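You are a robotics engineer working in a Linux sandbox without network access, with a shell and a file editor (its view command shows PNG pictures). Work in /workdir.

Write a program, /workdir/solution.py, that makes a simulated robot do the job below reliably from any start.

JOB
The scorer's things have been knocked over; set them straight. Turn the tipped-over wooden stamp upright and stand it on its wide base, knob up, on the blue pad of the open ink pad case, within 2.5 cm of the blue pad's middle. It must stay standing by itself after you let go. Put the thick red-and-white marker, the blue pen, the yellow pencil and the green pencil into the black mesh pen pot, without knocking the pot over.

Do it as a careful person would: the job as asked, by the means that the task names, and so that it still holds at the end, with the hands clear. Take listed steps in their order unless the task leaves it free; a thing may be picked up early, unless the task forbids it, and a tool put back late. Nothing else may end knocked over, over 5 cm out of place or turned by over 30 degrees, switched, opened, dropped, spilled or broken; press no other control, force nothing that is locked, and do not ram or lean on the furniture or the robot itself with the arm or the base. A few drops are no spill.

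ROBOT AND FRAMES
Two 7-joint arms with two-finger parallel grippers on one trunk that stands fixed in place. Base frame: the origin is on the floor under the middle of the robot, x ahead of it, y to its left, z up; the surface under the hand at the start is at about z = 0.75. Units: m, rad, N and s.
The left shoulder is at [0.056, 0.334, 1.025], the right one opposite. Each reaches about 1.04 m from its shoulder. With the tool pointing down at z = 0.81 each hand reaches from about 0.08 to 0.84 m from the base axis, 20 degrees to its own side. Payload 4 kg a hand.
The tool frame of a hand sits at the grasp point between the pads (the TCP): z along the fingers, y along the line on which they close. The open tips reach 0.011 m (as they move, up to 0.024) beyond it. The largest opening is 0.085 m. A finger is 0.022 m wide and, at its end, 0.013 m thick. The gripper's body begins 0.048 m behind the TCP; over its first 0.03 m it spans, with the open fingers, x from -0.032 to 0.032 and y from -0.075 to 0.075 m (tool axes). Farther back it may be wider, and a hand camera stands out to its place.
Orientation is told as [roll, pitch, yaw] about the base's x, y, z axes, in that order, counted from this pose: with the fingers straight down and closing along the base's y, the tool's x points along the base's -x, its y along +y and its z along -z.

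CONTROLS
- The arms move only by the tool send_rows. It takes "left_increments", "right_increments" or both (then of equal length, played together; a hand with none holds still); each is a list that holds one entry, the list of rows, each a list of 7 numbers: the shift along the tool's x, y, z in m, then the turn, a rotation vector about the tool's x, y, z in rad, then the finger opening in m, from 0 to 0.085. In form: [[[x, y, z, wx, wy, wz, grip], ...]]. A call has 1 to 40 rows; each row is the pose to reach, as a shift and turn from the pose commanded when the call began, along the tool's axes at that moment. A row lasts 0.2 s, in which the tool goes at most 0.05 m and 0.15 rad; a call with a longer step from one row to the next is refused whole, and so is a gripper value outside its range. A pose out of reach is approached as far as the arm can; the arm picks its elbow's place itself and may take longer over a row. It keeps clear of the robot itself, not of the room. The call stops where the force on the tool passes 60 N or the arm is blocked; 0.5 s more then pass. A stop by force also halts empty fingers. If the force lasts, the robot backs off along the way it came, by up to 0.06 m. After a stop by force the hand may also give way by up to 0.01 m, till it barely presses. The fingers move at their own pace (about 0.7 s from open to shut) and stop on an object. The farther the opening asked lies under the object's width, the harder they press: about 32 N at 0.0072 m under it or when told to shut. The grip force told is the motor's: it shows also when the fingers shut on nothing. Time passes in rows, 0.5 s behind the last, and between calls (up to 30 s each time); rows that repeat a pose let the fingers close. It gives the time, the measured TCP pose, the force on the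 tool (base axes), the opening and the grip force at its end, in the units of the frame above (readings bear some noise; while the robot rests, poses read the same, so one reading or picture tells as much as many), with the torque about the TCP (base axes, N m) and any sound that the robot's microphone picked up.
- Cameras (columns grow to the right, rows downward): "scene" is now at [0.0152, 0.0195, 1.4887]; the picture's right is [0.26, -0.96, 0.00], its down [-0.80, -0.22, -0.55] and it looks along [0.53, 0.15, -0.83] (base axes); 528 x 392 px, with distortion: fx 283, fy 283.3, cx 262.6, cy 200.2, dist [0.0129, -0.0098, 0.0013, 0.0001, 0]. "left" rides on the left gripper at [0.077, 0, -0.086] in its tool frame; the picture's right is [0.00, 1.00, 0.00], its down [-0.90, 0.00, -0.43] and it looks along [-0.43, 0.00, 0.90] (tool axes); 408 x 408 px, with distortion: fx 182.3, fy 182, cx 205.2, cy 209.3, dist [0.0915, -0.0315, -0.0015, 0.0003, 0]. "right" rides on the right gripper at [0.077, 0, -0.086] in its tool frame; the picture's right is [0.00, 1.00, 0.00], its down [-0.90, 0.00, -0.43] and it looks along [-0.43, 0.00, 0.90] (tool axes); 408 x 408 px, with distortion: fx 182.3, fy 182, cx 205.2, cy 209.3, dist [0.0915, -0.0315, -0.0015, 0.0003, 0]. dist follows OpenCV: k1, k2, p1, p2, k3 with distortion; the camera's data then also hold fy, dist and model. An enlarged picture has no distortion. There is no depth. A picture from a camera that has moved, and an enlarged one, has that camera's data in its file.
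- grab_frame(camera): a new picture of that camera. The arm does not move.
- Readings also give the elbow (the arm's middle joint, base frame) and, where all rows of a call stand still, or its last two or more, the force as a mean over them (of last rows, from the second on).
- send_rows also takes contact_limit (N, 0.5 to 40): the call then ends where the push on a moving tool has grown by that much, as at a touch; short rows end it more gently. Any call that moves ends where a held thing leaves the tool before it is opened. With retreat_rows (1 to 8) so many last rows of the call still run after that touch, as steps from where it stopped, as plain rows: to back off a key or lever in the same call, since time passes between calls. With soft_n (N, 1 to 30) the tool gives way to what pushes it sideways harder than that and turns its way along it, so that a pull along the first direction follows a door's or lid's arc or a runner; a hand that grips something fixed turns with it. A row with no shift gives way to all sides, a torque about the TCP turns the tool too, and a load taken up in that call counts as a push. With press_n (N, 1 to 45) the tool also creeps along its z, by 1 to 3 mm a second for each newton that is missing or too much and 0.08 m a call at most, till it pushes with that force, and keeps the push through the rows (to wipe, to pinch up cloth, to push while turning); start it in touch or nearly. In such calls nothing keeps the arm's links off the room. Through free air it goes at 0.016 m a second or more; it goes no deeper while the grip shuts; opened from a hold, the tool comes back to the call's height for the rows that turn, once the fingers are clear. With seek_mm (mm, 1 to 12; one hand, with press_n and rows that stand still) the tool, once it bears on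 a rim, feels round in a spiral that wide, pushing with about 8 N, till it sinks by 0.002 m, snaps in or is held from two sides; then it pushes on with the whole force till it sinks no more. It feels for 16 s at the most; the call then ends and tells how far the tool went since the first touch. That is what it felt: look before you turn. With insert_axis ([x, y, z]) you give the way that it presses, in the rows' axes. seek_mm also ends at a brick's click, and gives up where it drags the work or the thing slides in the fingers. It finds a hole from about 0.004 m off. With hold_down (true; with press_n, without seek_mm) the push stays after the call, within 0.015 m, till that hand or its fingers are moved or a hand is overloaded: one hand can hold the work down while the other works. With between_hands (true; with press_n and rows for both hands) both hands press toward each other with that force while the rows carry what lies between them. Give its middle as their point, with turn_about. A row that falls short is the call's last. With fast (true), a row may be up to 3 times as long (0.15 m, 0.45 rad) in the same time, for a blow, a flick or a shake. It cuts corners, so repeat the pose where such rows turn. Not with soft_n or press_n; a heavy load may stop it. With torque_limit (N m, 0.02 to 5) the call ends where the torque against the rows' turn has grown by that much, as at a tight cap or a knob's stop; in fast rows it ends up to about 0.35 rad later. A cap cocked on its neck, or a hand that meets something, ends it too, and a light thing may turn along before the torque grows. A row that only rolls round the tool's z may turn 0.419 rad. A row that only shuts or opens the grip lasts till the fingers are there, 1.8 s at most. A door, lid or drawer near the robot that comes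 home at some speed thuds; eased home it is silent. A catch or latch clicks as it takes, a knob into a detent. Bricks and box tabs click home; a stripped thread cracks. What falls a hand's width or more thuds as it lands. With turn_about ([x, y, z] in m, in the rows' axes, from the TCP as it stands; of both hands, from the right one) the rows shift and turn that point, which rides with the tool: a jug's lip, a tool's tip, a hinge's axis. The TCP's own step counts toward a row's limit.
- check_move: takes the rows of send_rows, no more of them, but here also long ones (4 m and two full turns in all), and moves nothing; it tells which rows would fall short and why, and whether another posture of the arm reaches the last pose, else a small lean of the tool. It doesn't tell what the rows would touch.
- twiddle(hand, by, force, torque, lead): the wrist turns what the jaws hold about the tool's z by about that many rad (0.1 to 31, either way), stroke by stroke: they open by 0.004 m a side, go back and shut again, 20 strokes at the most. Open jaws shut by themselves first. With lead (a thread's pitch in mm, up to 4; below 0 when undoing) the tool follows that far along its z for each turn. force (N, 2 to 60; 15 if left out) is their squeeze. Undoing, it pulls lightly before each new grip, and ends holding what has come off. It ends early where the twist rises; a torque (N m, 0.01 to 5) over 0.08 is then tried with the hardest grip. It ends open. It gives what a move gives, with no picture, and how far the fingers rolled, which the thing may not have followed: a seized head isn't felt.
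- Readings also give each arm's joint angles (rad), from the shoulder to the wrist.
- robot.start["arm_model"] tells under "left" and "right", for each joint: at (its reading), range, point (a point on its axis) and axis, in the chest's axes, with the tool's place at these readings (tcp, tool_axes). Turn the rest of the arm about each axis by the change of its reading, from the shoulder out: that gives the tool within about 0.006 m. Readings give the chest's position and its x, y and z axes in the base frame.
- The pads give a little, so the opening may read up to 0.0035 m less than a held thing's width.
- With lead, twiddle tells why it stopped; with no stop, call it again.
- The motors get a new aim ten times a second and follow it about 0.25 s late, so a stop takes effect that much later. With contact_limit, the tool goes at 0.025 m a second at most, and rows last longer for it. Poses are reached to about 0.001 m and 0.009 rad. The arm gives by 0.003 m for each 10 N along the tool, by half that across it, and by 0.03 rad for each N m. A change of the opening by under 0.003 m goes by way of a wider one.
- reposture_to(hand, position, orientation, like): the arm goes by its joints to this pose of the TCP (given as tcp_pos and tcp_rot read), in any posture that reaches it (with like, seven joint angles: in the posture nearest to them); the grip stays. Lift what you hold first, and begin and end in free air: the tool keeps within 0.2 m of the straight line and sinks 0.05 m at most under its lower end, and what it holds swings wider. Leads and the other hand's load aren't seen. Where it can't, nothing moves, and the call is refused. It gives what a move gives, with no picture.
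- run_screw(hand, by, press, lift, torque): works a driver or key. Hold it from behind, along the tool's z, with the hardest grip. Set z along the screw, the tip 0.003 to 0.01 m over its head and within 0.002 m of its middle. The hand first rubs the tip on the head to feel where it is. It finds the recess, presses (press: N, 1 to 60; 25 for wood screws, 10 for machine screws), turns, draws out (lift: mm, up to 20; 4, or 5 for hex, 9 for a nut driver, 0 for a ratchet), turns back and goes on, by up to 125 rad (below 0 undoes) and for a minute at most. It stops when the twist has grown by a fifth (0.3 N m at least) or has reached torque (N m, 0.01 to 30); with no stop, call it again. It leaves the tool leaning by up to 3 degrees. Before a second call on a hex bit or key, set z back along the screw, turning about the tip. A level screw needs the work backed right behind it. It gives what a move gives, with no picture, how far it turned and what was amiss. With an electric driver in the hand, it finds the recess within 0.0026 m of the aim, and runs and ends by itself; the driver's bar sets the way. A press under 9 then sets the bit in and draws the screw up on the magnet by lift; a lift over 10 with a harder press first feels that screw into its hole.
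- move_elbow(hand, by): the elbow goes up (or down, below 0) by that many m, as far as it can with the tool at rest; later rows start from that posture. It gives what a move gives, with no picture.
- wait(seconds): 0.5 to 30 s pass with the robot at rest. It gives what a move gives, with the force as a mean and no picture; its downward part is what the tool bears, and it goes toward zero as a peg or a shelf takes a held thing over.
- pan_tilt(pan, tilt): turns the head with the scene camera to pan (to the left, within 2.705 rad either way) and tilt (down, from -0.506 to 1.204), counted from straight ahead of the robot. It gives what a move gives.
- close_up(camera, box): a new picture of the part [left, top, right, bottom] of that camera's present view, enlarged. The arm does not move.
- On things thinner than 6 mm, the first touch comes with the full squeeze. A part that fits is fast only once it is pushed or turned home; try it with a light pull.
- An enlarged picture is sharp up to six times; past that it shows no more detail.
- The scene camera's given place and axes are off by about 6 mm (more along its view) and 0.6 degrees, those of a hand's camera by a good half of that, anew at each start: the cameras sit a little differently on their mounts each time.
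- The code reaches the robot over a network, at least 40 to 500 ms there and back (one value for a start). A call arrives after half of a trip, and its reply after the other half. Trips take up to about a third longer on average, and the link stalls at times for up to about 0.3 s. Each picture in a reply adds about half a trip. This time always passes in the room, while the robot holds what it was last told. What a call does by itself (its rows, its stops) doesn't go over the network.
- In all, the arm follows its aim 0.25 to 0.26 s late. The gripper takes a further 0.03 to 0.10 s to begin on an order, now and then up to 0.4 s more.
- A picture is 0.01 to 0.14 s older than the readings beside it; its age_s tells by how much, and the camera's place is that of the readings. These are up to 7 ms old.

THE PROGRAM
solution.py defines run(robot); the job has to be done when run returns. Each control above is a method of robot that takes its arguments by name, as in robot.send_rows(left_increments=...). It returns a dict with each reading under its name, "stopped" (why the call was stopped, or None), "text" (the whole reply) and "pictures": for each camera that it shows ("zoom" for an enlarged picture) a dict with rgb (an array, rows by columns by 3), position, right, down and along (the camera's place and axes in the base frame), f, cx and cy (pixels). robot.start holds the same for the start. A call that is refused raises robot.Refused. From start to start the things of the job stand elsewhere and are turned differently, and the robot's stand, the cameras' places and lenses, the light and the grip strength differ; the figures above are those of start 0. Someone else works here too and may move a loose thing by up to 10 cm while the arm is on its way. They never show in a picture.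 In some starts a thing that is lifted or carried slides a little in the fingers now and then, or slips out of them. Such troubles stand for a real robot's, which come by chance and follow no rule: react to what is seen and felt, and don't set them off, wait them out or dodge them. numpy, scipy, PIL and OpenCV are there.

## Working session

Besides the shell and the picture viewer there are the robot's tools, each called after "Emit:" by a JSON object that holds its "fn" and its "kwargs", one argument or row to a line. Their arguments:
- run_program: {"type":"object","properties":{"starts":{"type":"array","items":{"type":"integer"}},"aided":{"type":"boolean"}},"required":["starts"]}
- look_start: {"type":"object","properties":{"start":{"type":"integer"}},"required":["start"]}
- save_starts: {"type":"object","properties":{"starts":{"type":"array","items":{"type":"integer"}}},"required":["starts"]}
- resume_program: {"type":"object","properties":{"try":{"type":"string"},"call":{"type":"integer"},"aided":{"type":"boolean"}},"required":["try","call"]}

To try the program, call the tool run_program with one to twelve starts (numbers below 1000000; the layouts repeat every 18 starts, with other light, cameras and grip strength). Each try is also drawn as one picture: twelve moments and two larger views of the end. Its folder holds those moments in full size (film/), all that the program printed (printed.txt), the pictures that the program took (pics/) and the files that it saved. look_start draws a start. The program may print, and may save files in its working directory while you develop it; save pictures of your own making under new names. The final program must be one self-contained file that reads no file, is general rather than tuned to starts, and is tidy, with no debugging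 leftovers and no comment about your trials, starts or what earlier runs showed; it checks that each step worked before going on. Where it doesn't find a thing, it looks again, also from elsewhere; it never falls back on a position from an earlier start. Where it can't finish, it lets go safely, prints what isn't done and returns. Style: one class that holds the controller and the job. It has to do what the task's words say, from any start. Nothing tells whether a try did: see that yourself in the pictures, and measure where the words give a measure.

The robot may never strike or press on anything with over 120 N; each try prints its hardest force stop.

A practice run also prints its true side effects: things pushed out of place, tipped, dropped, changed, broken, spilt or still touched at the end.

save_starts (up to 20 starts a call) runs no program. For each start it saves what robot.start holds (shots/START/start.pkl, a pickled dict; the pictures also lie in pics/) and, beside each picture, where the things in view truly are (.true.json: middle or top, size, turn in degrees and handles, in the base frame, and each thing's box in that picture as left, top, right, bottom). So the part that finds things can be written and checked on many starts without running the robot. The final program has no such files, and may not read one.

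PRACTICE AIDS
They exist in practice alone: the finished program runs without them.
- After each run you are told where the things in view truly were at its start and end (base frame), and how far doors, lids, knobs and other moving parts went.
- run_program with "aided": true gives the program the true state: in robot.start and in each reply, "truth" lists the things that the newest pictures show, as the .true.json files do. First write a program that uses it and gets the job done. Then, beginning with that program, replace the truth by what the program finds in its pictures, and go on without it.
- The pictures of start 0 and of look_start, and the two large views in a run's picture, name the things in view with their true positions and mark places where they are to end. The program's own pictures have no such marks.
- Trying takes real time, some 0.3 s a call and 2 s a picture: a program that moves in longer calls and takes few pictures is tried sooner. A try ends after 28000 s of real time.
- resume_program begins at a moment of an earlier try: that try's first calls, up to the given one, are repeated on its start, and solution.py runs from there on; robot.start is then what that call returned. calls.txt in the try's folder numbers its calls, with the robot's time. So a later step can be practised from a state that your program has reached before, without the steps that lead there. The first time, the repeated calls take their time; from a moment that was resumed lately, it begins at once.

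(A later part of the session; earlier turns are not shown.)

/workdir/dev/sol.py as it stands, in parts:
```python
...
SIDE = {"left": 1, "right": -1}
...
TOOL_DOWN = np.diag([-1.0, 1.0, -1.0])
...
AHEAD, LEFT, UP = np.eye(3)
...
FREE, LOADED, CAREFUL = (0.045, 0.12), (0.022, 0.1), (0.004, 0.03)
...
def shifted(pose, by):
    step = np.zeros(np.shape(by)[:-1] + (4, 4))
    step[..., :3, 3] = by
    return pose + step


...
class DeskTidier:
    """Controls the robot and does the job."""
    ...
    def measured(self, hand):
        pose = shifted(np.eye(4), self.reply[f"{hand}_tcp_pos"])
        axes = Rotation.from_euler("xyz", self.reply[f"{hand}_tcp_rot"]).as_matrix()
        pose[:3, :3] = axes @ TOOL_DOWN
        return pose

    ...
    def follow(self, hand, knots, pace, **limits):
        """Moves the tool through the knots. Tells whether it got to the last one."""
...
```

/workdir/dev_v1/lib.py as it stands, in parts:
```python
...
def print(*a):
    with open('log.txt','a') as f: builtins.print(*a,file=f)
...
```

Emit:
{"fn": "run_program", "kwargs": {
  "starts": [504,505,506,507,508,509,510,511,512,513,514,515]
}}

```text
start 504: the program ran to its end; ended at 450 s after 170 calls; force stops 0; side effects: none; picture: runs/023_start504/film.png
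truly, at the start (base frame, m): rubber stamp middle [0.546, 0.219, 0.766], turned 9.0 degrees; ink pad top [0.499, 0.173, 0.764], turned 100.0 degrees; marker pen middle [0.609, 0.703, 0.759], turned -171.0 degrees; pen pot middle [0.5, -0.107, 0.799], turned 94.0 degrees; pen middle [0.43, 0.348, 0.755], turned 80.0 degrees; pencil middle [0.532, -0.298, 0.754], turned -165.0 degrees; pencil middle [0.401, -0.142, 0.754], turned 115.0 degrees; dial middle [0.535, 0.301, 0.798], turned to 0.0 degrees (shut 0.0, open 355.0); kitchen timer middle [0.535, 0.301, 0.767], turned -91.0 degrees; ink pad middle [0.463, 0.167, 0.758], turned 100.0 degrees; top brick middle [0.725, 0.214, 0.787], turned -92.0 degrees; middle brick middle [0.725, 0.214, 0.777], turned -92.0 degrees; lower brick middle [0.725, 0.214, 0.768], turned -92.0 degrees; block middle [0.717, 0.214, 0.758], turned -92.0 degrees; disc middle [0.728, 0.274, 0.756], turned -40.0 degrees
truly, at the end (base frame, m): rubber stamp middle [0.498, 0.169, 0.803], turned 92.0 degrees; ink pad top [0.498, 0.173, 0.764], turned 100.0 degrees; marker pen middle [0.51, -0.113, 0.818], turned -4.0 degrees; pen pot middle [0.5, -0.107, 0.799], turned 94.0 degrees; pen middle [0.488, -0.114, 0.814], turned -92.0 degrees; pencil middle [0.483, -0.105, 0.826], turned -162.0 degrees; pencil middle [0.496, -0.097, 0.84], turned 67.0 degrees
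truly, parts that move: dial turns from 0 (shut) to 355 (open) degrees: 0 at the start, 0 to 0 on the way, 0 at the end; read key slides from 0 (shut) to 2 (open) mm: -0 at the start, -0 to -0 on the way, -0 at the end; hint key slides from 0 (shut) to 2 (open) mm: -0 at the start, -0 to -0 on the way, -0 at the end; save key slides from 0 (shut) to 2 (open) mm: -0 at the start, -0 to -0 on the way, -0 at the end; new key slides from 0 (shut) to 2 (open) mm: -0 at the start, -0 to -0 on the way, -0 at the end; level dial turns from 0 (shut) to 70 (open) degrees: 0 at the start, 0 to 0 on the way, 0 at the end
The marker has slipped out of the fingers.
All is in its place.

start 505: the program ran to its end; ended at 359 s after 125 calls; force stops 0; side effects: none; picture: runs/023_start505/film.png
truly, at the start (base frame, m): rubber stamp middle [0.6, 0.16, 0.766], turned 20.0 degrees; ink pad top [0.515, 0.127, 0.764], turned -176.0 degrees; marker pen middle [0.495, 0.443, 0.759], turned -113.0 degrees; pen pot middle [0.642, -0.192, 0.799], turned -30.0 degrees; pen middle [0.634, 0.638, 0.755], turned -46.0 degrees; pencil middle [0.648, -0.3, 0.754], turned -13.0 degrees; pencil middle [0.541, -0.355, 0.754], turned 89.0 degrees; dial middle [0.585, 0.251, 0.798], turned to 0.0 degrees (shut 0.0, open 355.0); kitchen timer middle [0.585, 0.251, 0.767], turned -91.0 degrees; ink pad middle [0.517, 0.091, 0.758], turned -176.0 degrees; camera shutter middle [0.823, 0.141, 1.225], slid to 0.022 (shut 0.0, open 0.022); top brick middle [0.775, 0.164, 0.787], turned -92.0 degrees; middle brick middle [0.775, 0.164, 0.777], turned -92.0 degrees; lower brick middle [0.775, 0.164, 0.768], turned -92.0 degrees; block middle [0.767, 0.164, 0.758], turned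 -92.0 degrees; disc middle [0.778, 0.224, 0.756], turned -40.0 degrees
truly, at the end (base frame, m): rubber stamp middle [0.511, 0.13, 0.803], turned -176.0 degrees; ink pad top [0.515, 0.127, 0.764], turned -176.0 degrees; marker pen middle [0.625, -0.185, 0.82], turned 175.0 degrees; pen pot middle [0.642, -0.192, 0.799], turned -30.0 degrees; pen middle [0.642, -0.185, 0.812], turned -58.0 degrees; pencil middle [0.624, -0.196, 0.838], turned -39.0 degrees; pencil middle [0.653, -0.209, 0.827], turned 81.0 degrees
truly, parts that move: dial turns from 0 (shut) to 355 (open) degrees: 0 at the start, 0 to 0 on the way, 0 at the end; camera shutter slides from 0 (shut) to 22 (open) mm: 22 at the start, 22 to 22 on the way, 22 at the end; hint key slides from 0 (shut) to 2 (open) mm: -0 at the start, -0 to -0 on the way, -0 at the end; new key slides from 0 (shut) to 2 (open) mm: -0 at the start, -0 to -0 on the way, -0 at the end; read key slides from 0 (shut) to 2 (open) mm: -0 at the start, -0 to -0 on the way, -0 at the end; save key slides from 0 (shut) to 2 (open) mm: -0 at the start, -0 to -0 on the way, -0 at the end; level dial turns from 0 (shut) to 70 (open) degrees: 0 at the start, 0 to 0 on the way, 0 at the end
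All is in its place.

start 506: the program ran to its end; ended at 316 s after 125 calls; force stops 0; side effects: none; picture: runs/023_start506/film.png
truly, at the start (base frame, m): rubber stamp middle [0.6, 0.218, 0.769], turned 29.0 degrees; ink pad top [0.641, 0.123, 0.766], turned 24.0 degrees; marker pen middle [0.54, 0.689, 0.759], turned 130.0 degrees; pen pot middle [0.533, -0.095, 0.799], turned 71.0 degrees; pen middle [0.604, 0.492, 0.755], turned 10.0 degrees; pencil middle [0.622, -0.26, 0.754], turned 34.0 degrees; pencil middle [0.432, -0.18, 0.754], turned -96.0 degrees; dial middle [0.585, 0.3, 0.798], turned to 0.0 degrees (shut 0.0, open 355.0); kitchen timer middle [0.585, 0.3, 0.767], turned -90.0 degrees
truly, at the end (base frame, m): rubber stamp middle [0.636, 0.124, 0.805], turned 42.0 degrees; ink pad top [0.641, 0.123, 0.766], turned 24.0 degrees; marker pen middle [0.55, -0.1, 0.819], turned 161.0 degrees; pen pot middle [0.533, -0.095, 0.799], turned 71.0 degrees; pen middle [0.531, -0.101, 0.813], turned 105.0 degrees; pencil middle [0.538, -0.073, 0.828], turned -152.0 degrees; pencil middle [0.519, -0.081, 0.828], turned 98.0 degrees
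truly, parts that move: dial turns from 0 (shut) to 355 (open) degrees: 0 at the start, 0 to 0 on the way, 0 at the end; read key slides from 0 (shut) to 2 (open) mm: -0 at the start, -0 to -0 on the way, -0 at the end; hint key slides from 0 (shut) to 2 (open) mm: -0 at the start, -0 to -0 on the way, -0 at the end; new key slides from 0 (shut) to 2 (open) mm: -0 at the start, -0 to -0 on the way, -0 at the end; save key slides from 0 (shut) to 2 (open) mm: -0 at the start, -0 to -0 on the way, -0 at the end; level dial turns from 0 (shut) to 70 (open) degrees: 0 at the start, 0 to 0 on the way, 0 at the end
All is in its place.

start 507: the program ran to its end; ended at 394 s after 158 calls; force stops 0; side effects: none; picture: runs/023_start507/film.png
truly, at the start (base frame, m): rubber stamp middle [0.651, 0.214, 0.766], turned 22.0 degrees; ink pad top [0.692, 0.112, 0.764], turned 83.0 degrees; marker pen middle [0.518, 0.589, 0.759], turned -45.0 degrees; pen pot middle [0.7, -0.073, 0.799], turned -5.0 degrees; pen middle [0.635, 0.694, 0.755], turned 122.0 degrees; pencil middle [0.627, -0.246, 0.754], turned -57.0 degrees; pencil middle [0.532, -0.115, 0.754], turned -73.0 degrees; dial middle [0.635, 0.301, 0.798], turned to 0.0 degrees (shut 0.0, open 355.0)
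truly, at the end (base frame, m): rubber stamp middle [0.688, 0.113, 0.803], turned 93.0 degrees; ink pad top [0.691, 0.112, 0.764], turned 83.0 degrees; marker pen middle [0.7, -0.07, 0.821], turned 33.0 degrees; pen pot middle [0.7, -0.073, 0.799], turned -5.0 degrees; pen middle [0.688, -0.067, 0.815], turned 90.0 degrees; pencil middle [0.716, -0.06, 0.827], turned 175.0 degrees
truly, parts that move: dial turns from 0 (shut) to 355 (open) degrees: 0 at the start, 0 to 0 on the way, 0 at the end; camera shutter slides from 0 (shut) to 22 (open) mm: 22 at the start, 22 to 22 on the way, 22 at the end; read key slides from 0 (shut) to 2 (open) mm: -0 at the start, -0 to -0 on the way, -0 at the end; hint key slides from 0 (shut) to 2 (open) mm: -0 at the start, -0 to -0 on the way, -0 at the end; new key slides from 0 (shut) to 2 (open) mm: -0 at the start, -0 to -0 on the way, -0 at the end; save key slides from 0 (shut) to 2 (open) mm: -0 at the start, -0 to -0 on the way, -0 at the end; level dial turns from 0 (shut) to 70 (open) degrees: 0 at the start, 0 to 0 on the way, 0 at the end
All is in its place.

start 508: the program ran to its end; ended at 397 s after 159 calls; force stops 0; side effects: none; picture: runs/023_start508/film.png
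truly, at the start (base frame, m): rubber stamp middle [0.65, 0.16, 0.766], turned 20.0 degrees; ink pad top [0.695, 0.038, 0.766], turned 62.0 degrees; marker pen middle [0.646, 0.624, 0.759], turned -15.0 degrees; pen pot middle [0.556, -0.147, 0.799], turned -136.0 degrees; pen middle [0.626, 0.387, 0.755], turned -17.0 degrees; pencil middle [0.73, -0.194, 0.754], turned -84.0 degrees; pencil middle [0.559, -0.321, 0.754], turned 175.0 degrees; dial middle [0.635, 0.251, 0.798], turned to 0.0 degrees (shut 0.0, open 355.0); kitchen timer middle [0.635, 0.251, 0.767], turned -91.0 degrees
truly, at the end (base frame, m): rubber stamp middle [0.695, 0.038, 0.805], turned 45.0 degrees; ink pad top [0.695, 0.038, 0.766], turned 62.0 degrees; marker pen middle [0.546, -0.165, 0.822], turned 68.0 degrees; pen pot middle [0.556, -0.147, 0.799], turned -136.0 degrees; pen middle [0.562, -0.122, 0.824], turned -96.0 degrees; pencil middle [0.568, -0.133, 0.826], turned -97.0 degrees; pencil middle [0.568, -0.158, 0.825], turned -46.0 degrees
truly, parts that move: dial turns from 0 (shut) to 355 (open) degrees: 0 at the start, 0 to 0 on the way, 0 at the end; camera shutter slides from 0 (shut) to 22 (open) mm: 22 at the start, 22 to 22 on the way, 22 at the end; read key slides from 0 (shut) to 2 (open) mm: -0 at the start, -0 to -0 on the way, -0 at the end; hint key slides from 0 (shut) to 2 (open) mm: -0 at the start, -0 to -0 on the way, -0 at the end; new key slides from 0 (shut) to 2 (open) mm: -0 at the start, -0 to -0 on the way, -0 at the end; save key slides from 0 (shut) to 2 (open) mm: -0 at the start, -0 to -0 on the way, -0 at the end; level dial turns from 0 (shut) to 70 (open) degrees: 0 at the start, 0 to 0 on the way, 0 at the end
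The marker has slipped out of the fingers.
The blue pen has slipped out of the fingers.
All is in its place.

start 509: the program ran to its end; ended at 420 s after 164 calls; force stops 0; side effects: none; picture: runs/023_start509/film.png
truly, at the start (base frame, m): rubber stamp middle [0.65, 0.11, 0.766], turned 20.0 degrees; ink pad top [0.702, -0.008, 0.766], turned 69.0 degrees; marker pen middle [0.546, 0.448, 0.759], turned 120.0 degrees; pen pot middle [0.593, -0.268, 0.799], turned -4.0 degrees; pen middle [0.702, 0.505, 0.756], turned -173.0 degrees; pencil middle [0.5, -0.322, 0.754], turned 99.0 degrees; pencil middle [0.653, -0.427, 0.754], turned 166.0 degrees
truly, at the end (base frame, m): rubber stamp middle [0.7, -0.01, 0.805], turned -111.0 degrees; ink pad top [0.702, -0.007, 0.766], turned 69.0 degrees; marker pen middle [0.59, -0.287, 0.82], turned -90.0 degrees; pen pot middle [0.593, -0.268, 0.799], turned -4.0 degrees; pen middle [0.583, -0.271, 0.813], turned -114.0 degrees; pencil middle [0.578, -0.256, 0.827], turned 3.0 degrees; pencil middle [0.589, -0.249, 0.827], turned 134.0 degrees
truly, parts that move: dial turns from 0 (shut) to 355 (open) degrees: 0 at the start, 0 to 0 on the way, 0 at the end; camera shutter slides from 0 (shut) to 22 (open) mm: 22 at the start, 22 to 22 on the way, 22 at the end; read key slides from 0 (shut) to 2 (open) mm: -0 at the start, -0 to -0 on the way, -0 at the end; new key slides from 0 (shut) to 2 (open) mm: -0 at the start, -0 to -0 on the way, -0 at the end; level dial turns from 0 (shut) to 70 (open) degrees: 0 at the start, 0 to 0 on the way, 0 at the end; save key slides from 0 (shut) to 2 (open) mm: -0 at the start, -0 to -0 on the way, -0 at the end; hint key slides from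 0 (shut) to 2 (open) mm: -0 at the start, -0 to -0 on the way, -0 at the end
The stamp has slipped out of the fingers.
All is in its place.

start 510: the program ran to its end; ended at 329 s after 120 calls; force stops 0; side effects: none; picture: runs/023_start510/film.png
truly, at the start (base frame, m): rubber stamp middle [0.55, 0.16, 0.766], turned 20.0 degrees; ink pad top [0.605, 0.075, 0.766], turned 174.0 degrees; marker pen middle [0.522, 0.511, 0.759], turned -101.0 degrees; pen pot middle [0.47, -0.202, 0.799], turned 77.0 degrees; pen middle [0.426, 0.32, 0.755], turned 36.0 degrees; pencil middle [0.593, -0.137, 0.754], turned -69.0 degrees; pencil middle [0.385, -0.193, 0.754], turned 85.0 degrees; dial middle [0.535, 0.251, 0.798], turned to 0.0 degrees (shut 0.0, open 355.0); kitchen timer middle [0.535, 0.251, 0.767], turned -91.0 degrees; camera shutter middle [0.773, 0.141, 1.225], slid to 0.022 (shut 0.0, open 0.022); top brick middle [0.725, 0.164, 0.787], turned -92.0 degrees; middle brick middle [0.725, 0.164, 0.777], turned -92.0 degrees; disc middle [0.728, 0.224, 0.756], turned -40.0 degrees; ink pad middle [0.601, 0.039, 0.76], turned 174.0 degrees; lower brick middle [0.725, 0.164, 0.768], turned -92.0 degrees
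truly, at the end (base frame, m): rubber stamp middle [0.603, 0.078, 0.805], turned -7.0 degrees; ink pad top [0.605, 0.075, 0.766], turned 174.0 degrees; marker pen middle [0.468, -0.217, 0.819], turned -70.0 degrees; pen pot middle [0.47, -0.202, 0.799], turned 77.0 degrees; pen middle [0.484, -0.203, 0.814], turned 105.0 degrees; pencil middle [0.476, -0.208, 0.829], turned 118.0 degrees; pencil middle [0.47, -0.181, 0.828], turned 50.0 degrees
truly, parts that move: dial turns from 0 (shut) to 355 (open) degrees: 0 at the start, 0 to 0 on the way, 0 at the end; camera shutter slides from 0 (shut) to 22 (open) mm: 22 at the start, 22 to 22 on the way, 22 at the end; read key slides from 0 (shut) to 2 (open) mm: -0 at the start, -0 to -0 on the way, -0 at the end; hint key slides from 0 (shut) to 2 (open) mm: -0 at the start, -0 to -0 on the way, -0 at the end; new key slides from 0 (shut) to 2 (open) mm: -0 at the start, -0 to -0 on the way, -0 at the end; save key slides from 0 (shut) to 2 (open) mm: -0 at the start, -0 to -0 on the way, -0 at the end; level dial turns from 0 (shut) to 70 (open) degrees: 0 at the start, 0 to 0 on the way, 0 at the end
All is in its place.

start 511: the program ran to its end; ended at 443 s after 167 calls; force stops 0; side effects: none; picture: runs/023_start511/film.png
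truly, at the start (base frame, m): rubber stamp middle [0.594, 0.104, 0.772], turned 9.0 degrees; ink pad top [0.645, 0.036, 0.766], turned 128.0 degrees; marker pen middle [0.597, 0.314, 0.759], turned 124.0 degrees; pen pot middle [0.468, -0.228, 0.799], turned -69.0 degrees; pen middle [0.631, 0.49, 0.755], turned -122.0 degrees; pencil middle [0.676, -0.37, 0.754], turned 80.0 degrees; pencil middle [0.545, -0.401, 0.754], turned 53.0 degrees; dial middle [0.585, 0.201, 0.798], turned to 0.0 degrees (shut 0.0, open 355.0); kitchen timer middle [0.585, 0.201, 0.767], turned -89.0 degrees; ink pad middle [0.617, 0.014, 0.76], turned 128.0 degrees
truly, at the end (base frame, m): rubber stamp middle [0.646, 0.04, 0.805], turned 128.0 degrees; ink pad top [0.645, 0.036, 0.766], turned 128.0 degrees; marker pen middle [0.462, -0.209, 0.821], turned 133.0 degrees; pen pot middle [0.468, -0.228, 0.799], turned -69.0 degrees; pen middle [0.47, -0.222, 0.812], turned 55.0 degrees; pencil middle [0.487, -0.219, 0.828], turned 65.0 degrees; pencil middle [0.465, -0.247, 0.827], turned -61.0 degrees
truly, parts that move: dial turns from 0 (shut) to 355 (open) degrees: 0 at the start, 0 to 0 on the way, 0 at the end; read key slides from 0 (shut) to 2 (open) mm: -0 at the start, -0 to -0 on the way, -0 at the end; hint key slides from 0 (shut) to 2 (open) mm: -0 at the start, -0 to -0 on the way, -0 at the end; new key slides from 0 (shut) to 2 (open) mm: -0 at the start, -0 to -0 on the way, -0 at the end; save key slides from 0 (shut) to 2 (open) mm: -0 at the start, -0 to -0 on the way, -0 at the end; level dial turns from 0 (shut) to 70 (open) degrees: 0 at the start, 0 to 0 on the way, 0 at the end
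The marker has slipped out of the fingers.
All is in its place.

start 512: the program ran to its end; ended at 414 s after 166 calls; force stops 0; side effects: none; picture: runs/023_start512/film.png
truly, at the start (base frame, m): rubber stamp middle [0.597, 0.128, 0.766], turned 22.0 degrees; ink pad top [0.589, 0.015, 0.765], turned -89.0 degrees; marker pen middle [0.637, 0.489, 0.759], turned -19.0 degrees; pen pot middle [0.638, -0.234, 0.799], turned -167.0 degrees; pen middle [0.528, 0.619, 0.755], turned 9.0 degrees; pencil middle [0.483, -0.29, 0.754], turned 88.0 degrees; pencil middle [0.614, -0.327, 0.754], turned -11.0 degrees; dial middle [0.585, 0.2, 0.798], turned to 0.0 degrees (shut 0.0, open 355.0); ink pad middle [0.625, 0.016, 0.76], turned -89.0 degrees; kitchen timer middle [0.585, 0.2, 0.767], turned -90.0 degrees
truly, at the end (base frame, m): rubber stamp middle [0.578, -0.015, 0.803], turned 91.0 degrees; ink pad top [0.581, -0.017, 0.764], turned -87.0 degrees; marker pen middle [0.651, -0.248, 0.82], turned 139.0 degrees; pen pot middle [0.638, -0.234, 0.799], turned -166.0 degrees; pen middle [0.626, -0.235, 0.814], turned 68.0 degrees; pencil middle [0.629, -0.219, 0.825], turned -29.0 degrees; pencil middle [0.632, -0.211, 0.829], turned -21.0 degrees
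truly, parts that move: dial turns from 0 (shut) to 355 (open) degrees: 0 at the start, 0 to 0 on the way, 0 at the end; hint key slides from 0 (shut) to 2 (open) mm: -0 at the start, -0 to -0 on the way, -0 at the end; new key slides from 0 (shut) to 2 (open) mm: -0 at the start, -0 to -0 on the way, -0 at the end; save key slides from 0 (shut) to 2 (open) mm: -0 at the start, -0 to -0 on the way, -0 at the end; read key slides from 0 (shut) to 2 (open) mm: -0 at the start, -0 to -0 on the way, -0 at the end; level dial turns from 0 (shut) to 70 (open) degrees: 0 at the start, 0 to 0 on the way, 0 at the end
The stamp has slipped out of the fingers.
The stamp has slipped out of the fingers.
The marker has slipped out of the fingers.
All is in its place.

start 513: the program ran to its end; ended at 318 s after 122 calls; force stops 0; side effects: none; picture: runs/023_start513/film.png
truly, at the start (base frame, m): rubber stamp middle [0.6, 0.11, 0.766], turned 20.0 degrees; ink pad top [0.519, -0.048, 0.764], turned -161.0 degrees; marker pen middle [0.572, 0.521, 0.759], turned 142.0 degrees; pen pot middle [0.472, -0.344, 0.799], turned 86.0 degrees; pen middle [0.634, 0.356, 0.755], turned 175.0 degrees; pencil middle [0.661, -0.348, 0.754], turned 92.0 degrees; pencil middle [0.581, -0.363, 0.754], turned 119.0 degrees; dial middle [0.585, 0.201, 0.798], turned to 0.0 degrees (shut 0.0, open 355.0); kitchen timer middle [0.585, 0.201, 0.767], turned -91.0 degrees; ink pad middle [0.531, -0.082, 0.758], turned -161.0 degrees
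truly, at the end (base frame, m): rubber stamp middle [0.519, -0.048, 0.803], turned 17.0 degrees; ink pad top [0.52, -0.048, 0.764], turned -161.0 degrees; marker pen middle [0.47, -0.344, 0.821], turned -91.0 degrees; pen pot middle [0.472, -0.344, 0.799], turned 86.0 degrees; pen middle [0.465, -0.331, 0.814], turned -179.0 degrees; pencil middle [0.478, -0.325, 0.827], turned 106.0 degrees; pencil middle [0.441, -0.343, 0.838], turned -41.0 degrees
truly, parts that move: dial turns from 0 (shut) to 355 (open) degrees: 0 at the start, 0 to 0 on the way, 0 at the end; read key slides from 0 (shut) to 2 (open) mm: -0 at the start, -0 to -0 on the way, -0 at the end; hint key slides from 0 (shut) to 2 (open) mm: -0 at the start, -0 to -0 on the way, -0 at the end; new key slides from 0 (shut) to 2 (open) mm: -0 at the start, -0 to -0 on the way, -0 at the end; save key slides from 0 (shut) to 2 (open) mm: -0 at the start, -0 to -0 on the way, -0 at the end; level dial turns from 0 (shut) to 70 (open) degrees: 0 at the start, 0 to 0 on the way, 0 at the end
All is in its place.

start 514: the program ran to its end; ended at 347 s after 137 calls; force stops 0; side effects: none; picture: runs/023_start514/film.png
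truly, at the start (base frame, m): rubber stamp middle [0.55, 0.11, 0.766], turned 20.0 degrees; ink pad top [0.417, -0.169, 0.764], turned -17.0 degrees; marker pen middle [0.609, 0.22, 0.759], turned 100.0 degrees; pen pot middle [0.406, -0.28, 0.799], turned -88.0 degrees; pen middle [0.471, 0.438, 0.755], turned -47.0 degrees; pencil middle [0.625, -0.264, 0.754], turned 85.0 degrees; pencil middle [0.475, -0.365, 0.754], turned 176.0 degrees; dial middle [0.535, 0.201, 0.798], turned to 0.0 degrees (shut 0.0, open 355.0); kitchen timer middle [0.535, 0.201, 0.767], turned -91.0 degrees; ink pad middle [0.427, -0.134, 0.758], turned -17.0 degrees; camera shutter middle [0.773, 0.091, 1.225], slid to 0.022 (shut 0.0, open 0.022); top brick middle [0.725, 0.114, 0.787], turned -92.0 degrees; middle brick middle [0.725, 0.114, 0.777], turned -92.0 degrees; lower brick middle [0.725, 0.114, 0.768], turned -92.0 degrees; block middle [0.717, 0.114, 0.758], turned -92.0 degrees; disc middle [0.728, 0.174, 0.756], turned -40.0 degrees
truly, at the end (base frame, m): rubber stamp middle [0.411, -0.166, 0.803], turned -21.0 degrees; ink pad top [0.417, -0.169, 0.764], turned -17.0 degrees; marker pen middle [0.405, -0.277, 0.821], turned -127.0 degrees; pen pot middle [0.406, -0.28, 0.799], turned -88.0 degrees; pen middle [0.411, -0.291, 0.813], turned 173.0 degrees; pencil middle [0.411, -0.26, 0.827], turned 112.0 degrees; pencil middle [0.402, -0.301, 0.827], turned 124.0 degrees
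truly, parts that move: dial turns from 0 (shut) to 355 (open) degrees: 0 at the start, 0 to 0 on the way, 0 at the end; camera shutter slides from 0 (shut) to 22 (open) mm: 22 at the start, 22 to 22 on the way, 22 at the end; read key slides from 0 (shut) to 2 (open) mm: -0 at the start, -0 to -0 on the way, -0 at the end; hint key slides from 0 (shut) to 2 (open) mm: -0 at the start, -0 to -0 on the way, -0 at the end; new key slides from 0 (shut) to 2 (open) mm: -0 at the start, -0 to -0 on the way, -0 at the end; save key slides from 0 (shut) to 2 (open) mm: -0 at the start, -0 to -0 on the way, -0 at the end; level dial turns from 0 (shut) to 70 (open) degrees: 0 at the start, 0 to 0 on the way, 0 at the end
All is in its place.

start 515: the program ran to its end; ended at 310 s after 119 calls; force stops 0; side effects: none; picture: runs/023_start515/film.png
truly, at the start (base frame, m): rubber stamp middle [0.586, 0.151, 0.789], turned 14.0 degrees; ink pad top [0.624, 0.018, 0.764], turned 5.0 degrees; marker pen middle [0.468, 0.432, 0.759], turned -5.0 degrees; pen pot middle [0.653, -0.216, 0.799], turned -131.0 degrees; pen middle [0.65, 0.51, 0.755], turned 148.0 degrees; pencil middle [0.657, -0.42, 0.754], turned 81.0 degrees; pencil middle [0.577, -0.372, 0.754], turned -58.0 degrees; dial middle [0.585, 0.2, 0.798], turned to 0.0 degrees (shut 0.0, open 355.0); ink pad middle [0.621, 0.054, 0.758], turned 5.0 degrees; kitchen timer middle [0.585, 0.2, 0.767], turned -90.0 degrees
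truly, at the end (base frame, m): rubber stamp middle [0.623, 0.017, 0.803], turned 3.0 degrees; ink pad top [0.625, 0.018, 0.764], turned 5.0 degrees; marker pen middle [0.65, -0.199, 0.82], turned 91.0 degrees; pen pot middle [0.653, -0.216, 0.799], turned -131.0 degrees; pen middle [0.636, -0.218, 0.817], turned 151.0 degrees; pencil middle [0.663, -0.199, 0.827], turned 93.0 degrees; pencil middle [0.673, -0.213, 0.827], turned -129.0 degrees
truly, parts that move: dial turns from 0 (shut) to 355 (open) degrees: 0 at the start, 0 to 0 on the way, 0 at the end; read key slides from 0 (shut) to 2 (open) mm: -0 at the start, -0 to -0 on the way, -0 at the end; hint key slides from 0 (shut) to 2 (open) mm: -0 at the start, -0 to -0 on the way, -0 at the end; new key slides from 0 (shut) to 2 (open) mm: -0 at the start, -0 to -0 on the way, -0 at the end; save key slides from 0 (shut) to 2 (open) mm: -0 at the start, -0 to -0 on the way, -0 at the end; level dial turns from 0 (shut) to 70 (open) degrees: 0 at the start, 0 to 0 on the way, 0 at the end
All is in its place.
```

View /workdir/runs/023_start507/film.png

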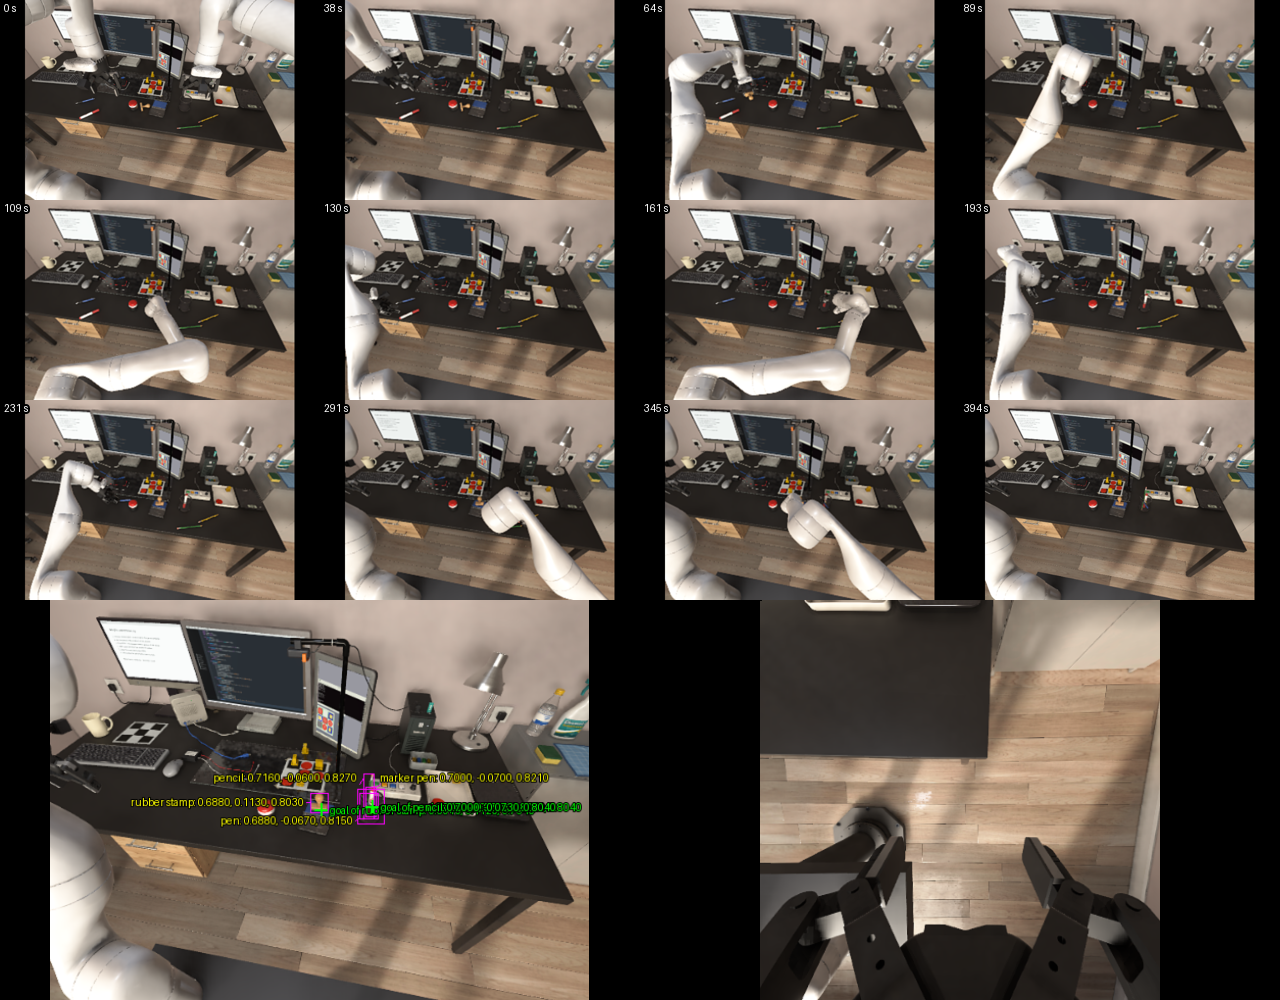

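```bash
cd /workdir; ls runs/023_start512 runs/023_start512/film; ls runs/023_start512/pics | grep png | head -40; head -70 runs/023_start512/calls.txt | paste -sd' ' | fold -w 200; ls runs/023_start507/pics | grep png | tail -8
```

```text
runs/023_start512:
calls.txt
film
film.png
pics
printed.txt
solution.py

runs/023_start512/film:
00_0s.png
01_41s.png
02_59s.png
03_86s.png
04_109s.png
05_137s.png
06_165s.png
07_201s.png
08_236s.png
09_301s.png
10_368s.png
11_414s.png
000_left.png
000_right.png
000_scene.png
005_zoom.png
006_zoom.png
007_zoom.png
008_zoom.png
012_zoom.png
020_right.png
033_zoom.png
035_zoom.png
042_left.png
051_zoom.png
053_zoom.png
062_right.png
069_right.png
077_zoom.png
080_zoom.png
090_zoom.png
097_left.png
105_left.png
113_zoom.png
116_zoom.png
119_zoom.png
126_left.png
134_left.png
142_zoom.png
144_zoom.png
147_zoom.png
154_right.png
160_right.png
167_zoom.png
169_zoom.png
171_zoom.png
178_left.png
186_left.png
194_zoom.png
196_zoom.png
198_zoom.png
1 8.1 s reposture_to 2 17.2 s reposture_to 3 17.3 s close_up 4 17.4 s close_up 5 17.6 s close_up 6 17.7 s close_up 7 40.5 s send_rows 8 43.1 s send_rows 9 43.2 s close_up 10 48.1 s send_rows 11 48.2 s
 check_move 12 53.0 s send_rows 13 54.1 s wait 14 59.1 s send_rows 15 59.1 s grab_frame 16 60.5 s send_rows 17 62.4 s send_rows 18 64.7 s send_rows 19 66.1 s send_rows 20 67.9 s send_rows 21 72.8 s se
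nd_rows 22 74.8 s send_rows 23 78.8 s send_rows 24 78.8 s close_up 25 81.5 s send_rows 26 81.5 s close_up 27 85.7 s check_move 28 88.4 s send_rows 29 89.5 s wait 30 94.7 s send_rows 31 94.7 s grab_fra
me 32 96.1 s send_rows 33 98.0 s send_rows 34 101.5 s send_rows 35 102.8 s send_rows 36 104.6 s send_rows 37 109.0 s send_rows 38 109.1 s close_up 39 112.5 s send_rows 40 112.6 s close_up 41 121.8 s s
end_rows 42 121.8 s check_move 43 126.1 s send_rows 44 127.8 s send_rows 45 128.9 s wait 46 133.9 s send_rows 47 133.9 s grab_frame 48 135.3 s send_rows 49 137.3 s send_rows 50 140.1 s send_rows 51 14
1.1 s wait 52 143.9 s send_rows 53 144.0 s grab_frame 54 146.2 s send_rows 55 147.4 s send_rows 56 149.2 s send_rows 57 153.2 s send_rows 58 156.0 s send_rows 59 156.0 s close_up 60 161.0 s send_rows 
61 163.2 s send_rows 62 163.3 s close_up 63 165.4 s check_move 64 167.8 s send_rows 65 168.8 s wait 66 173.0 s send_rows 67 173.8 s send_rows 68 175.6 s send_rows 69 177.9 s send_rows 70 178.0 s close
_up
160_zoom.png
162_zoom.png
165_zoom.png
171_right.png
178_right.png
185_zoom.png
187_zoom.png
191_zoom.png
```

```bash
cd /workdir; python3 - <<'EOF'
from PIL import Image
fs=['runs/023_start507/pics/185_zoom.png','runs/023_start507/pics/187_zoom.png','runs/023_start507/pics/191_zoom.png']+['runs/023_start512/pics/'+n for n in ('012_zoom.png','020_right.png','033_zoom.png','035_zoom.png','042_left.png','051_zoom.png','053_zoom.png','062_right.png','069_right.png')]
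W=400; im=Image.new('RGB',(4*W,3*W))
for i,f in enumerate(fs): im.paste(Image.open(f).convert('RGB').resize((W,W)),((i%4)*W,(i//4)*W))
im.save('dev/m.png')
EOF
```

```text
(no output)
```

View /workdir/dev/m.png

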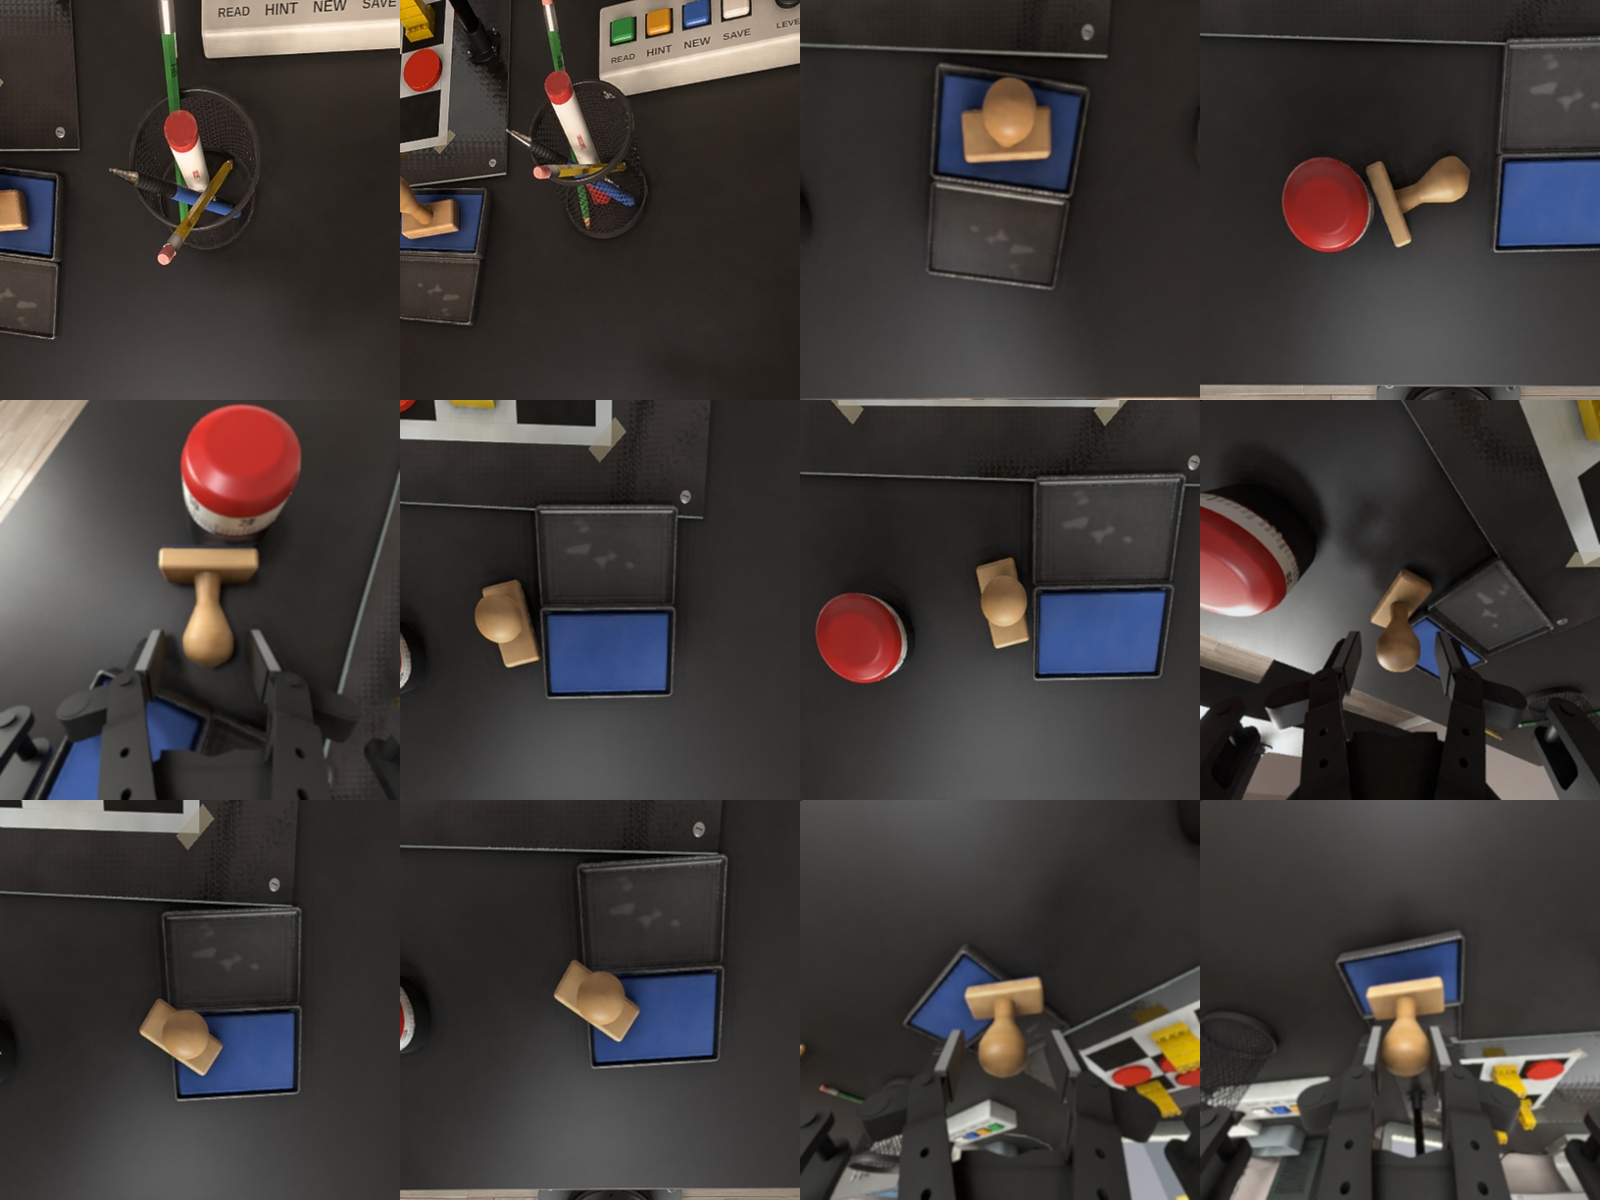

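```bash
cd /workdir; cat > solution.py <<'EOF'
def run(robot):
    print(robot.start.get("text", "")[:600])
    r = robot.grab_frame(camera="left")
    for t in r.get("truth", []):
        if t["name"] in ("ink pad", "rubber stamp"):
            print(t["name"], t.get("centre"), t.get("top"), t.get("tilt"))
EOF
```

```text
(no output)
```

Emit:
{"fn": "resume_program", "kwargs": {
  "try": "023_start512",
  "call": 33,
  "aided": true
}}

```text
start 512: the program ran to its end; ended at 97 s after 1 calls; force stops 0; side effects: stamp is still touched; picture: runs/024_start512/film.png
truly, at the start (base frame, m): rubber stamp middle [0.597, 0.128, 0.766], turned 22.0 degrees; ink pad top [0.589, 0.015, 0.765], turned -89.0 degrees; marker pen middle [0.637, 0.489, 0.759], turned -19.0 degrees; pen pot middle [0.638, -0.234, 0.799], turned -167.0 degrees; pen middle [0.528, 0.619, 0.755], turned 9.0 degrees; pencil middle [0.483, -0.29, 0.754], turned 88.0 degrees; pencil middle [0.614, -0.327, 0.754], turned -11.0 degrees; dial middle [0.585, 0.2, 0.798], turned to 0.0 degrees (shut 0.0, open 355.0); ink pad middle [0.625, 0.016, 0.76], turned -89.0 degrees; kitchen timer middle [0.585, 0.2, 0.767], turned -90.0 degrees
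truly, at the end (base frame, m): rubber stamp middle [0.61, 0.095, 0.803], turned 13.0 degrees; ink pad top [0.589, 0.015, 0.765], turned -89.0 degrees; marker pen middle [0.637, 0.489, 0.759], turned -19.0 degrees; pen pot middle [0.638, -0.234, 0.799], turned -167.0 degrees; pencil middle [0.483, -0.29, 0.754], turned 88.0 degrees; pencil middle [0.614, -0.327, 0.754], turned -11.0 degrees; ink pad middle [0.625, 0.016, 0.76], turned -89.0 degrees; dial middle [0.585, 0.2, 0.798], turned to 0.0 degrees (shut 0.0, open 355.0); kitchen timer middle [0.585, 0.2, 0.767], turned -90.0 degrees; block middle [0.767, 0.114, 0.758], turned -92.0 degrees; lower brick middle [0.775, 0.114, 0.768], turned -92.0 degrees; disc middle [0.835, 0.049, 0.756], turned 10.0 degrees; block middle [0.888, 0.056, 0.758], turned -90.0 degrees; top brick middle [0.896, 0.055, 0.787], turned -90.0 degrees; disc middle [0.896, 0.113, 0.756], turned 110.0 degrees; read key middle [0.799, -0.194, 0.782], slid to -0.0 (shut 0.0, open 0.002)
truly, parts that move: dial turns from 0 (shut) to 355 (open) degrees: 0 at the start, 0 to 0 on the way, 0 at the end; read key slides from 0 (shut) to 2 (open) mm: -0 at the start, -0 to -0 on the way, -0 at the end
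clock: 96.6
left_tcp_pos: [0.611, 0.0947, 0.8388]
left_tcp_rot: [-0.001, -0.271, -2.356]
left_force: [0.1, -0.5, -0.3]
left_ft_torque: [0.0, 0.01, -0.01]
left_grip_width: 0.0308
left_grip_force: 27.3
left_joint angles: [0.218, 0.977, -0.15, 1.011, -0.12, 1.288, -1.054]
left_elbow: [0.4005, 0.2587, 1.26]
right_tcp_pos: [0.3681, -0.6195, 1.0952]
right_tcp_rot: [0.002, 0.297, 3.138]
right_force: [-0.1, 0.5, 0.8]
right_ft_torque: [0.02, -0.02, 0.04]
right_grip_width: 0.0852
right_grip_force: 0.0
right_joint angles: [-0.559, 0.12, 0.424, 1.623, -0.307, 1.25, 1.047]
right_elbow: [0.0997, -0.3642, 1.
rubber stamp [0.61, 0.095, 0.803] None 1
ink pad None [0.589, 0.015, 0.765] None
ink pad [0.625, 0.016, 0.76] None 1
```

Emit:
{"fn": "resume_program", "kwargs": {
  "try": "023_start512",
  "call": 34,
  "aided": true
}}

```text
start 512: the program ran to its end; ended at 101 s after 1 calls; force stops 0; side effects: none; picture: runs/025_start512/film.png
truly, at the start (base frame, m): rubber stamp middle [0.597, 0.128, 0.766], turned 22.0 degrees; ink pad top [0.589, 0.015, 0.765], turned -89.0 degrees; marker pen middle [0.637, 0.489, 0.759], turned -19.0 degrees; pen pot middle [0.638, -0.234, 0.799], turned -167.0 degrees; pen middle [0.528, 0.619, 0.755], turned 9.0 degrees; pencil middle [0.483, -0.29, 0.754], turned 88.0 degrees; pencil middle [0.614, -0.327, 0.754], turned -11.0 degrees; dial middle [0.585, 0.2, 0.798], turned to 0.0 degrees (shut 0.0, open 355.0); ink pad middle [0.625, 0.016, 0.76], turned -89.0 degrees; kitchen timer middle [0.585, 0.2, 0.767], turned -90.0 degrees
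truly, at the end (base frame, m): rubber stamp middle [0.58, 0.034, 0.805], turned 54.0 degrees; ink pad top [0.58, -0.007, 0.765], turned -82.0 degrees; marker pen middle [0.637, 0.489, 0.759], turned -19.0 degrees; pen pot middle [0.638, -0.234, 0.799], turned -167.0 degrees; pencil middle [0.483, -0.29, 0.754], turned 88.0 degrees; pencil middle [0.614, -0.327, 0.754], turned -11.0 degrees; ink pad middle [0.616, -0.002, 0.759], turned -82.0 degrees; dial middle [0.585, 0.2, 0.798], turned to 0.0 degrees (shut 0.0, open 355.0); kitchen timer middle [0.585, 0.2, 0.767], turned -90.0 degrees; top brick middle [0.775, 0.114, 0.787], turned -92.0 degrees; middle brick middle [0.775, 0.114, 0.777], turned -92.0 degrees; block middle [0.767, 0.114, 0.758], turned -92.0 degrees; lower brick middle [0.775, 0.114, 0.768], turned -92.0 degrees; disc middle [0.778, 0.174, 0.756], turned -40.0 degrees; disc middle [0.835, 0.049, 0.756], turned 10.0 degrees; disc middle [0.839, 0.111, 0.756], turned 60.0 degrees
truly, parts that move: dial turns from 0 (shut) to 355 (open) degrees: 0 at the start, 0 to 0 on the way, 0 at the end; read key slides from 0 (shut) to 2 (open) mm: -0 at the start, -0 to -0 on the way, -0 at the end; hint key slides from 0 (shut) to 2 (open) mm: -0 at the start, -0 to -0 on the way, -0 at the end
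clock: 100.7
left_tcp_pos: [0.5819, 0.0164, 0.8796]
left_tcp_rot: [-0.01, -0.264, -1.014]
left_force: [0.0, -0.5, 0.1]
left_ft_torque: [0.0, 0.0, -0.01]
left_grip_width: 0.0
left_grip_force: 20.1
left_joint angles: [0.586, 0.709, 0.209, 1.428, -0.391, 0.834, -2.328]
left_elbow: [0.2915, 0.1807, 1.342]
right_tcp_pos: [0.368, -0.6194, 1.0952]
right_tcp_rot: [0.002, 0.297, 3.138]
right_force: [-0.2, 0.5, 0.8]
right_ft_torque: [0.02, -0.03, 0.04]
right_grip_width: 0.0852
right_grip_force: 0.0
right_joint angles: [-0.559, 0.12, 0.424, 1.623, -0.307, 1.25, 1.047]
right_elbow: [0.0997, -0.3642, 1.441
rubber stamp [0.58, 0.034, 0.805] None 3
ink pad None [0.58, -0.007, 0.765] None
ink pad [0.616, -0.002, 0.759] None 1
```

```bash
cd /workdir; cat > solution.py <<'EOF'
import sys; sys.path.insert(0,'/workdir/dev')
from sol import *
H = 0.02
def run(robot):
    t = DeskTidier.__new__(DeskTidier); t.robot = robot; t.reply = robot.start
    t.aim = {h: t.measured(h) for h in SIDE}; t.opening = {"left": 0.0, "right": 0.085}
    a = t.aim["left"]
    b = shifted(np.eye(4), np.array([0.582, 0.016, 0.88])); b[:3,:3] = Rotation.from_euler("xyz", [-0.01,-0.264,-1.014]).as_matrix() @ TOOL_DOWN
    up = shifted(a, (0.022 + H) * UP); b = shifted(b, max(up[2,3] - b[2,3], 0) * UP)
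    print(t.follow("left", [up, b], LOADED), t.reply["stopped"], t.reply["left_tcp_pos"])
    r = robot.grab_frame(camera="left")
    for t in r.get("truth", []):
        if t["name"] in ("ink pad", "rubber stamp"):
            print(t["name"], t.get("centre"), t.get("top"), t.get("tilt"))
EOF
```

```text
(no output)
```

Emit:
{"fn": "resume_program", "kwargs": {
  "try": "023_start512",
  "call": 33,
  "aided": true
}}

```text
start 512: the program ran to its end; ended at 101 s after 2 calls; force stops 0; side effects: stamp is still touched; picture: runs/026_start512/film.png
truly, at the start (base frame, m): rubber stamp middle [0.597, 0.128, 0.766], turned 22.0 degrees; ink pad top [0.589, 0.015, 0.765], turned -89.0 degrees; marker pen middle [0.637, 0.489, 0.759], turned -19.0 degrees; pen pot middle [0.638, -0.234, 0.799], turned -167.0 degrees; pen middle [0.528, 0.619, 0.755], turned 9.0 degrees; pencil middle [0.483, -0.29, 0.754], turned 88.0 degrees; pencil middle [0.614, -0.327, 0.754], turned -11.0 degrees; dial middle [0.585, 0.2, 0.798], turned to 0.0 degrees (shut 0.0, open 355.0); ink pad middle [0.625, 0.016, 0.76], turned -89.0 degrees; kitchen timer middle [0.585, 0.2, 0.767], turned -90.0 degrees
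truly, at the end (base frame, m): rubber stamp middle [0.582, 0.016, 0.841], turned 91.0 degrees; ink pad top [0.589, 0.015, 0.765], turned -89.0 degrees; marker pen middle [0.637, 0.489, 0.759], turned -19.0 degrees; pen pot middle [0.638, -0.234, 0.799], turned -167.0 degrees; pencil middle [0.483, -0.29, 0.754], turned 88.0 degrees; pencil middle [0.614, -0.327, 0.754], turned -11.0 degrees; ink pad middle [0.625, 0.016, 0.76], turned -89.0 degrees; dial middle [0.585, 0.2, 0.798], turned to 0.0 degrees (shut 0.0, open 355.0); kitchen timer middle [0.585, 0.2, 0.767], turned -90.0 degrees; top brick middle [0.775, 0.114, 0.787], turned -92.0 degrees; middle brick middle [0.775, 0.114, 0.777], turned -92.0 degrees; block middle [0.767, 0.114, 0.758], turned -92.0 degrees; lower brick middle [0.775, 0.114, 0.768], turned -92.0 degrees; disc middle [0.778, 0.174, 0.756], turned -40.0 degrees; disc middle [0.835, 0.049, 0.756], turned 10.0 degrees; disc middle [0.839, 0.111, 0.756], turned 60.0 degrees
truly, parts that move: dial turns from 0 (shut) to 355 (open) degrees: 0 at the start, 0 to 0 on the way, 0 at the end; read key slides from 0 (shut) to 2 (open) mm: -0 at the start, -0 to -0 on the way, -0 at the end; hint key slides from 0 (shut) to 2 (open) mm: -0 at the start, -0 to -0 on the way, -0 at the end
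True None [0.5818, 0.0164, 0.8812]
rubber stamp [0.582, 0.016, 0.841] None 1
ink pad None [0.589, 0.015, 0.765] None
ink pad [0.625, 0.016, 0.76] None 1
```

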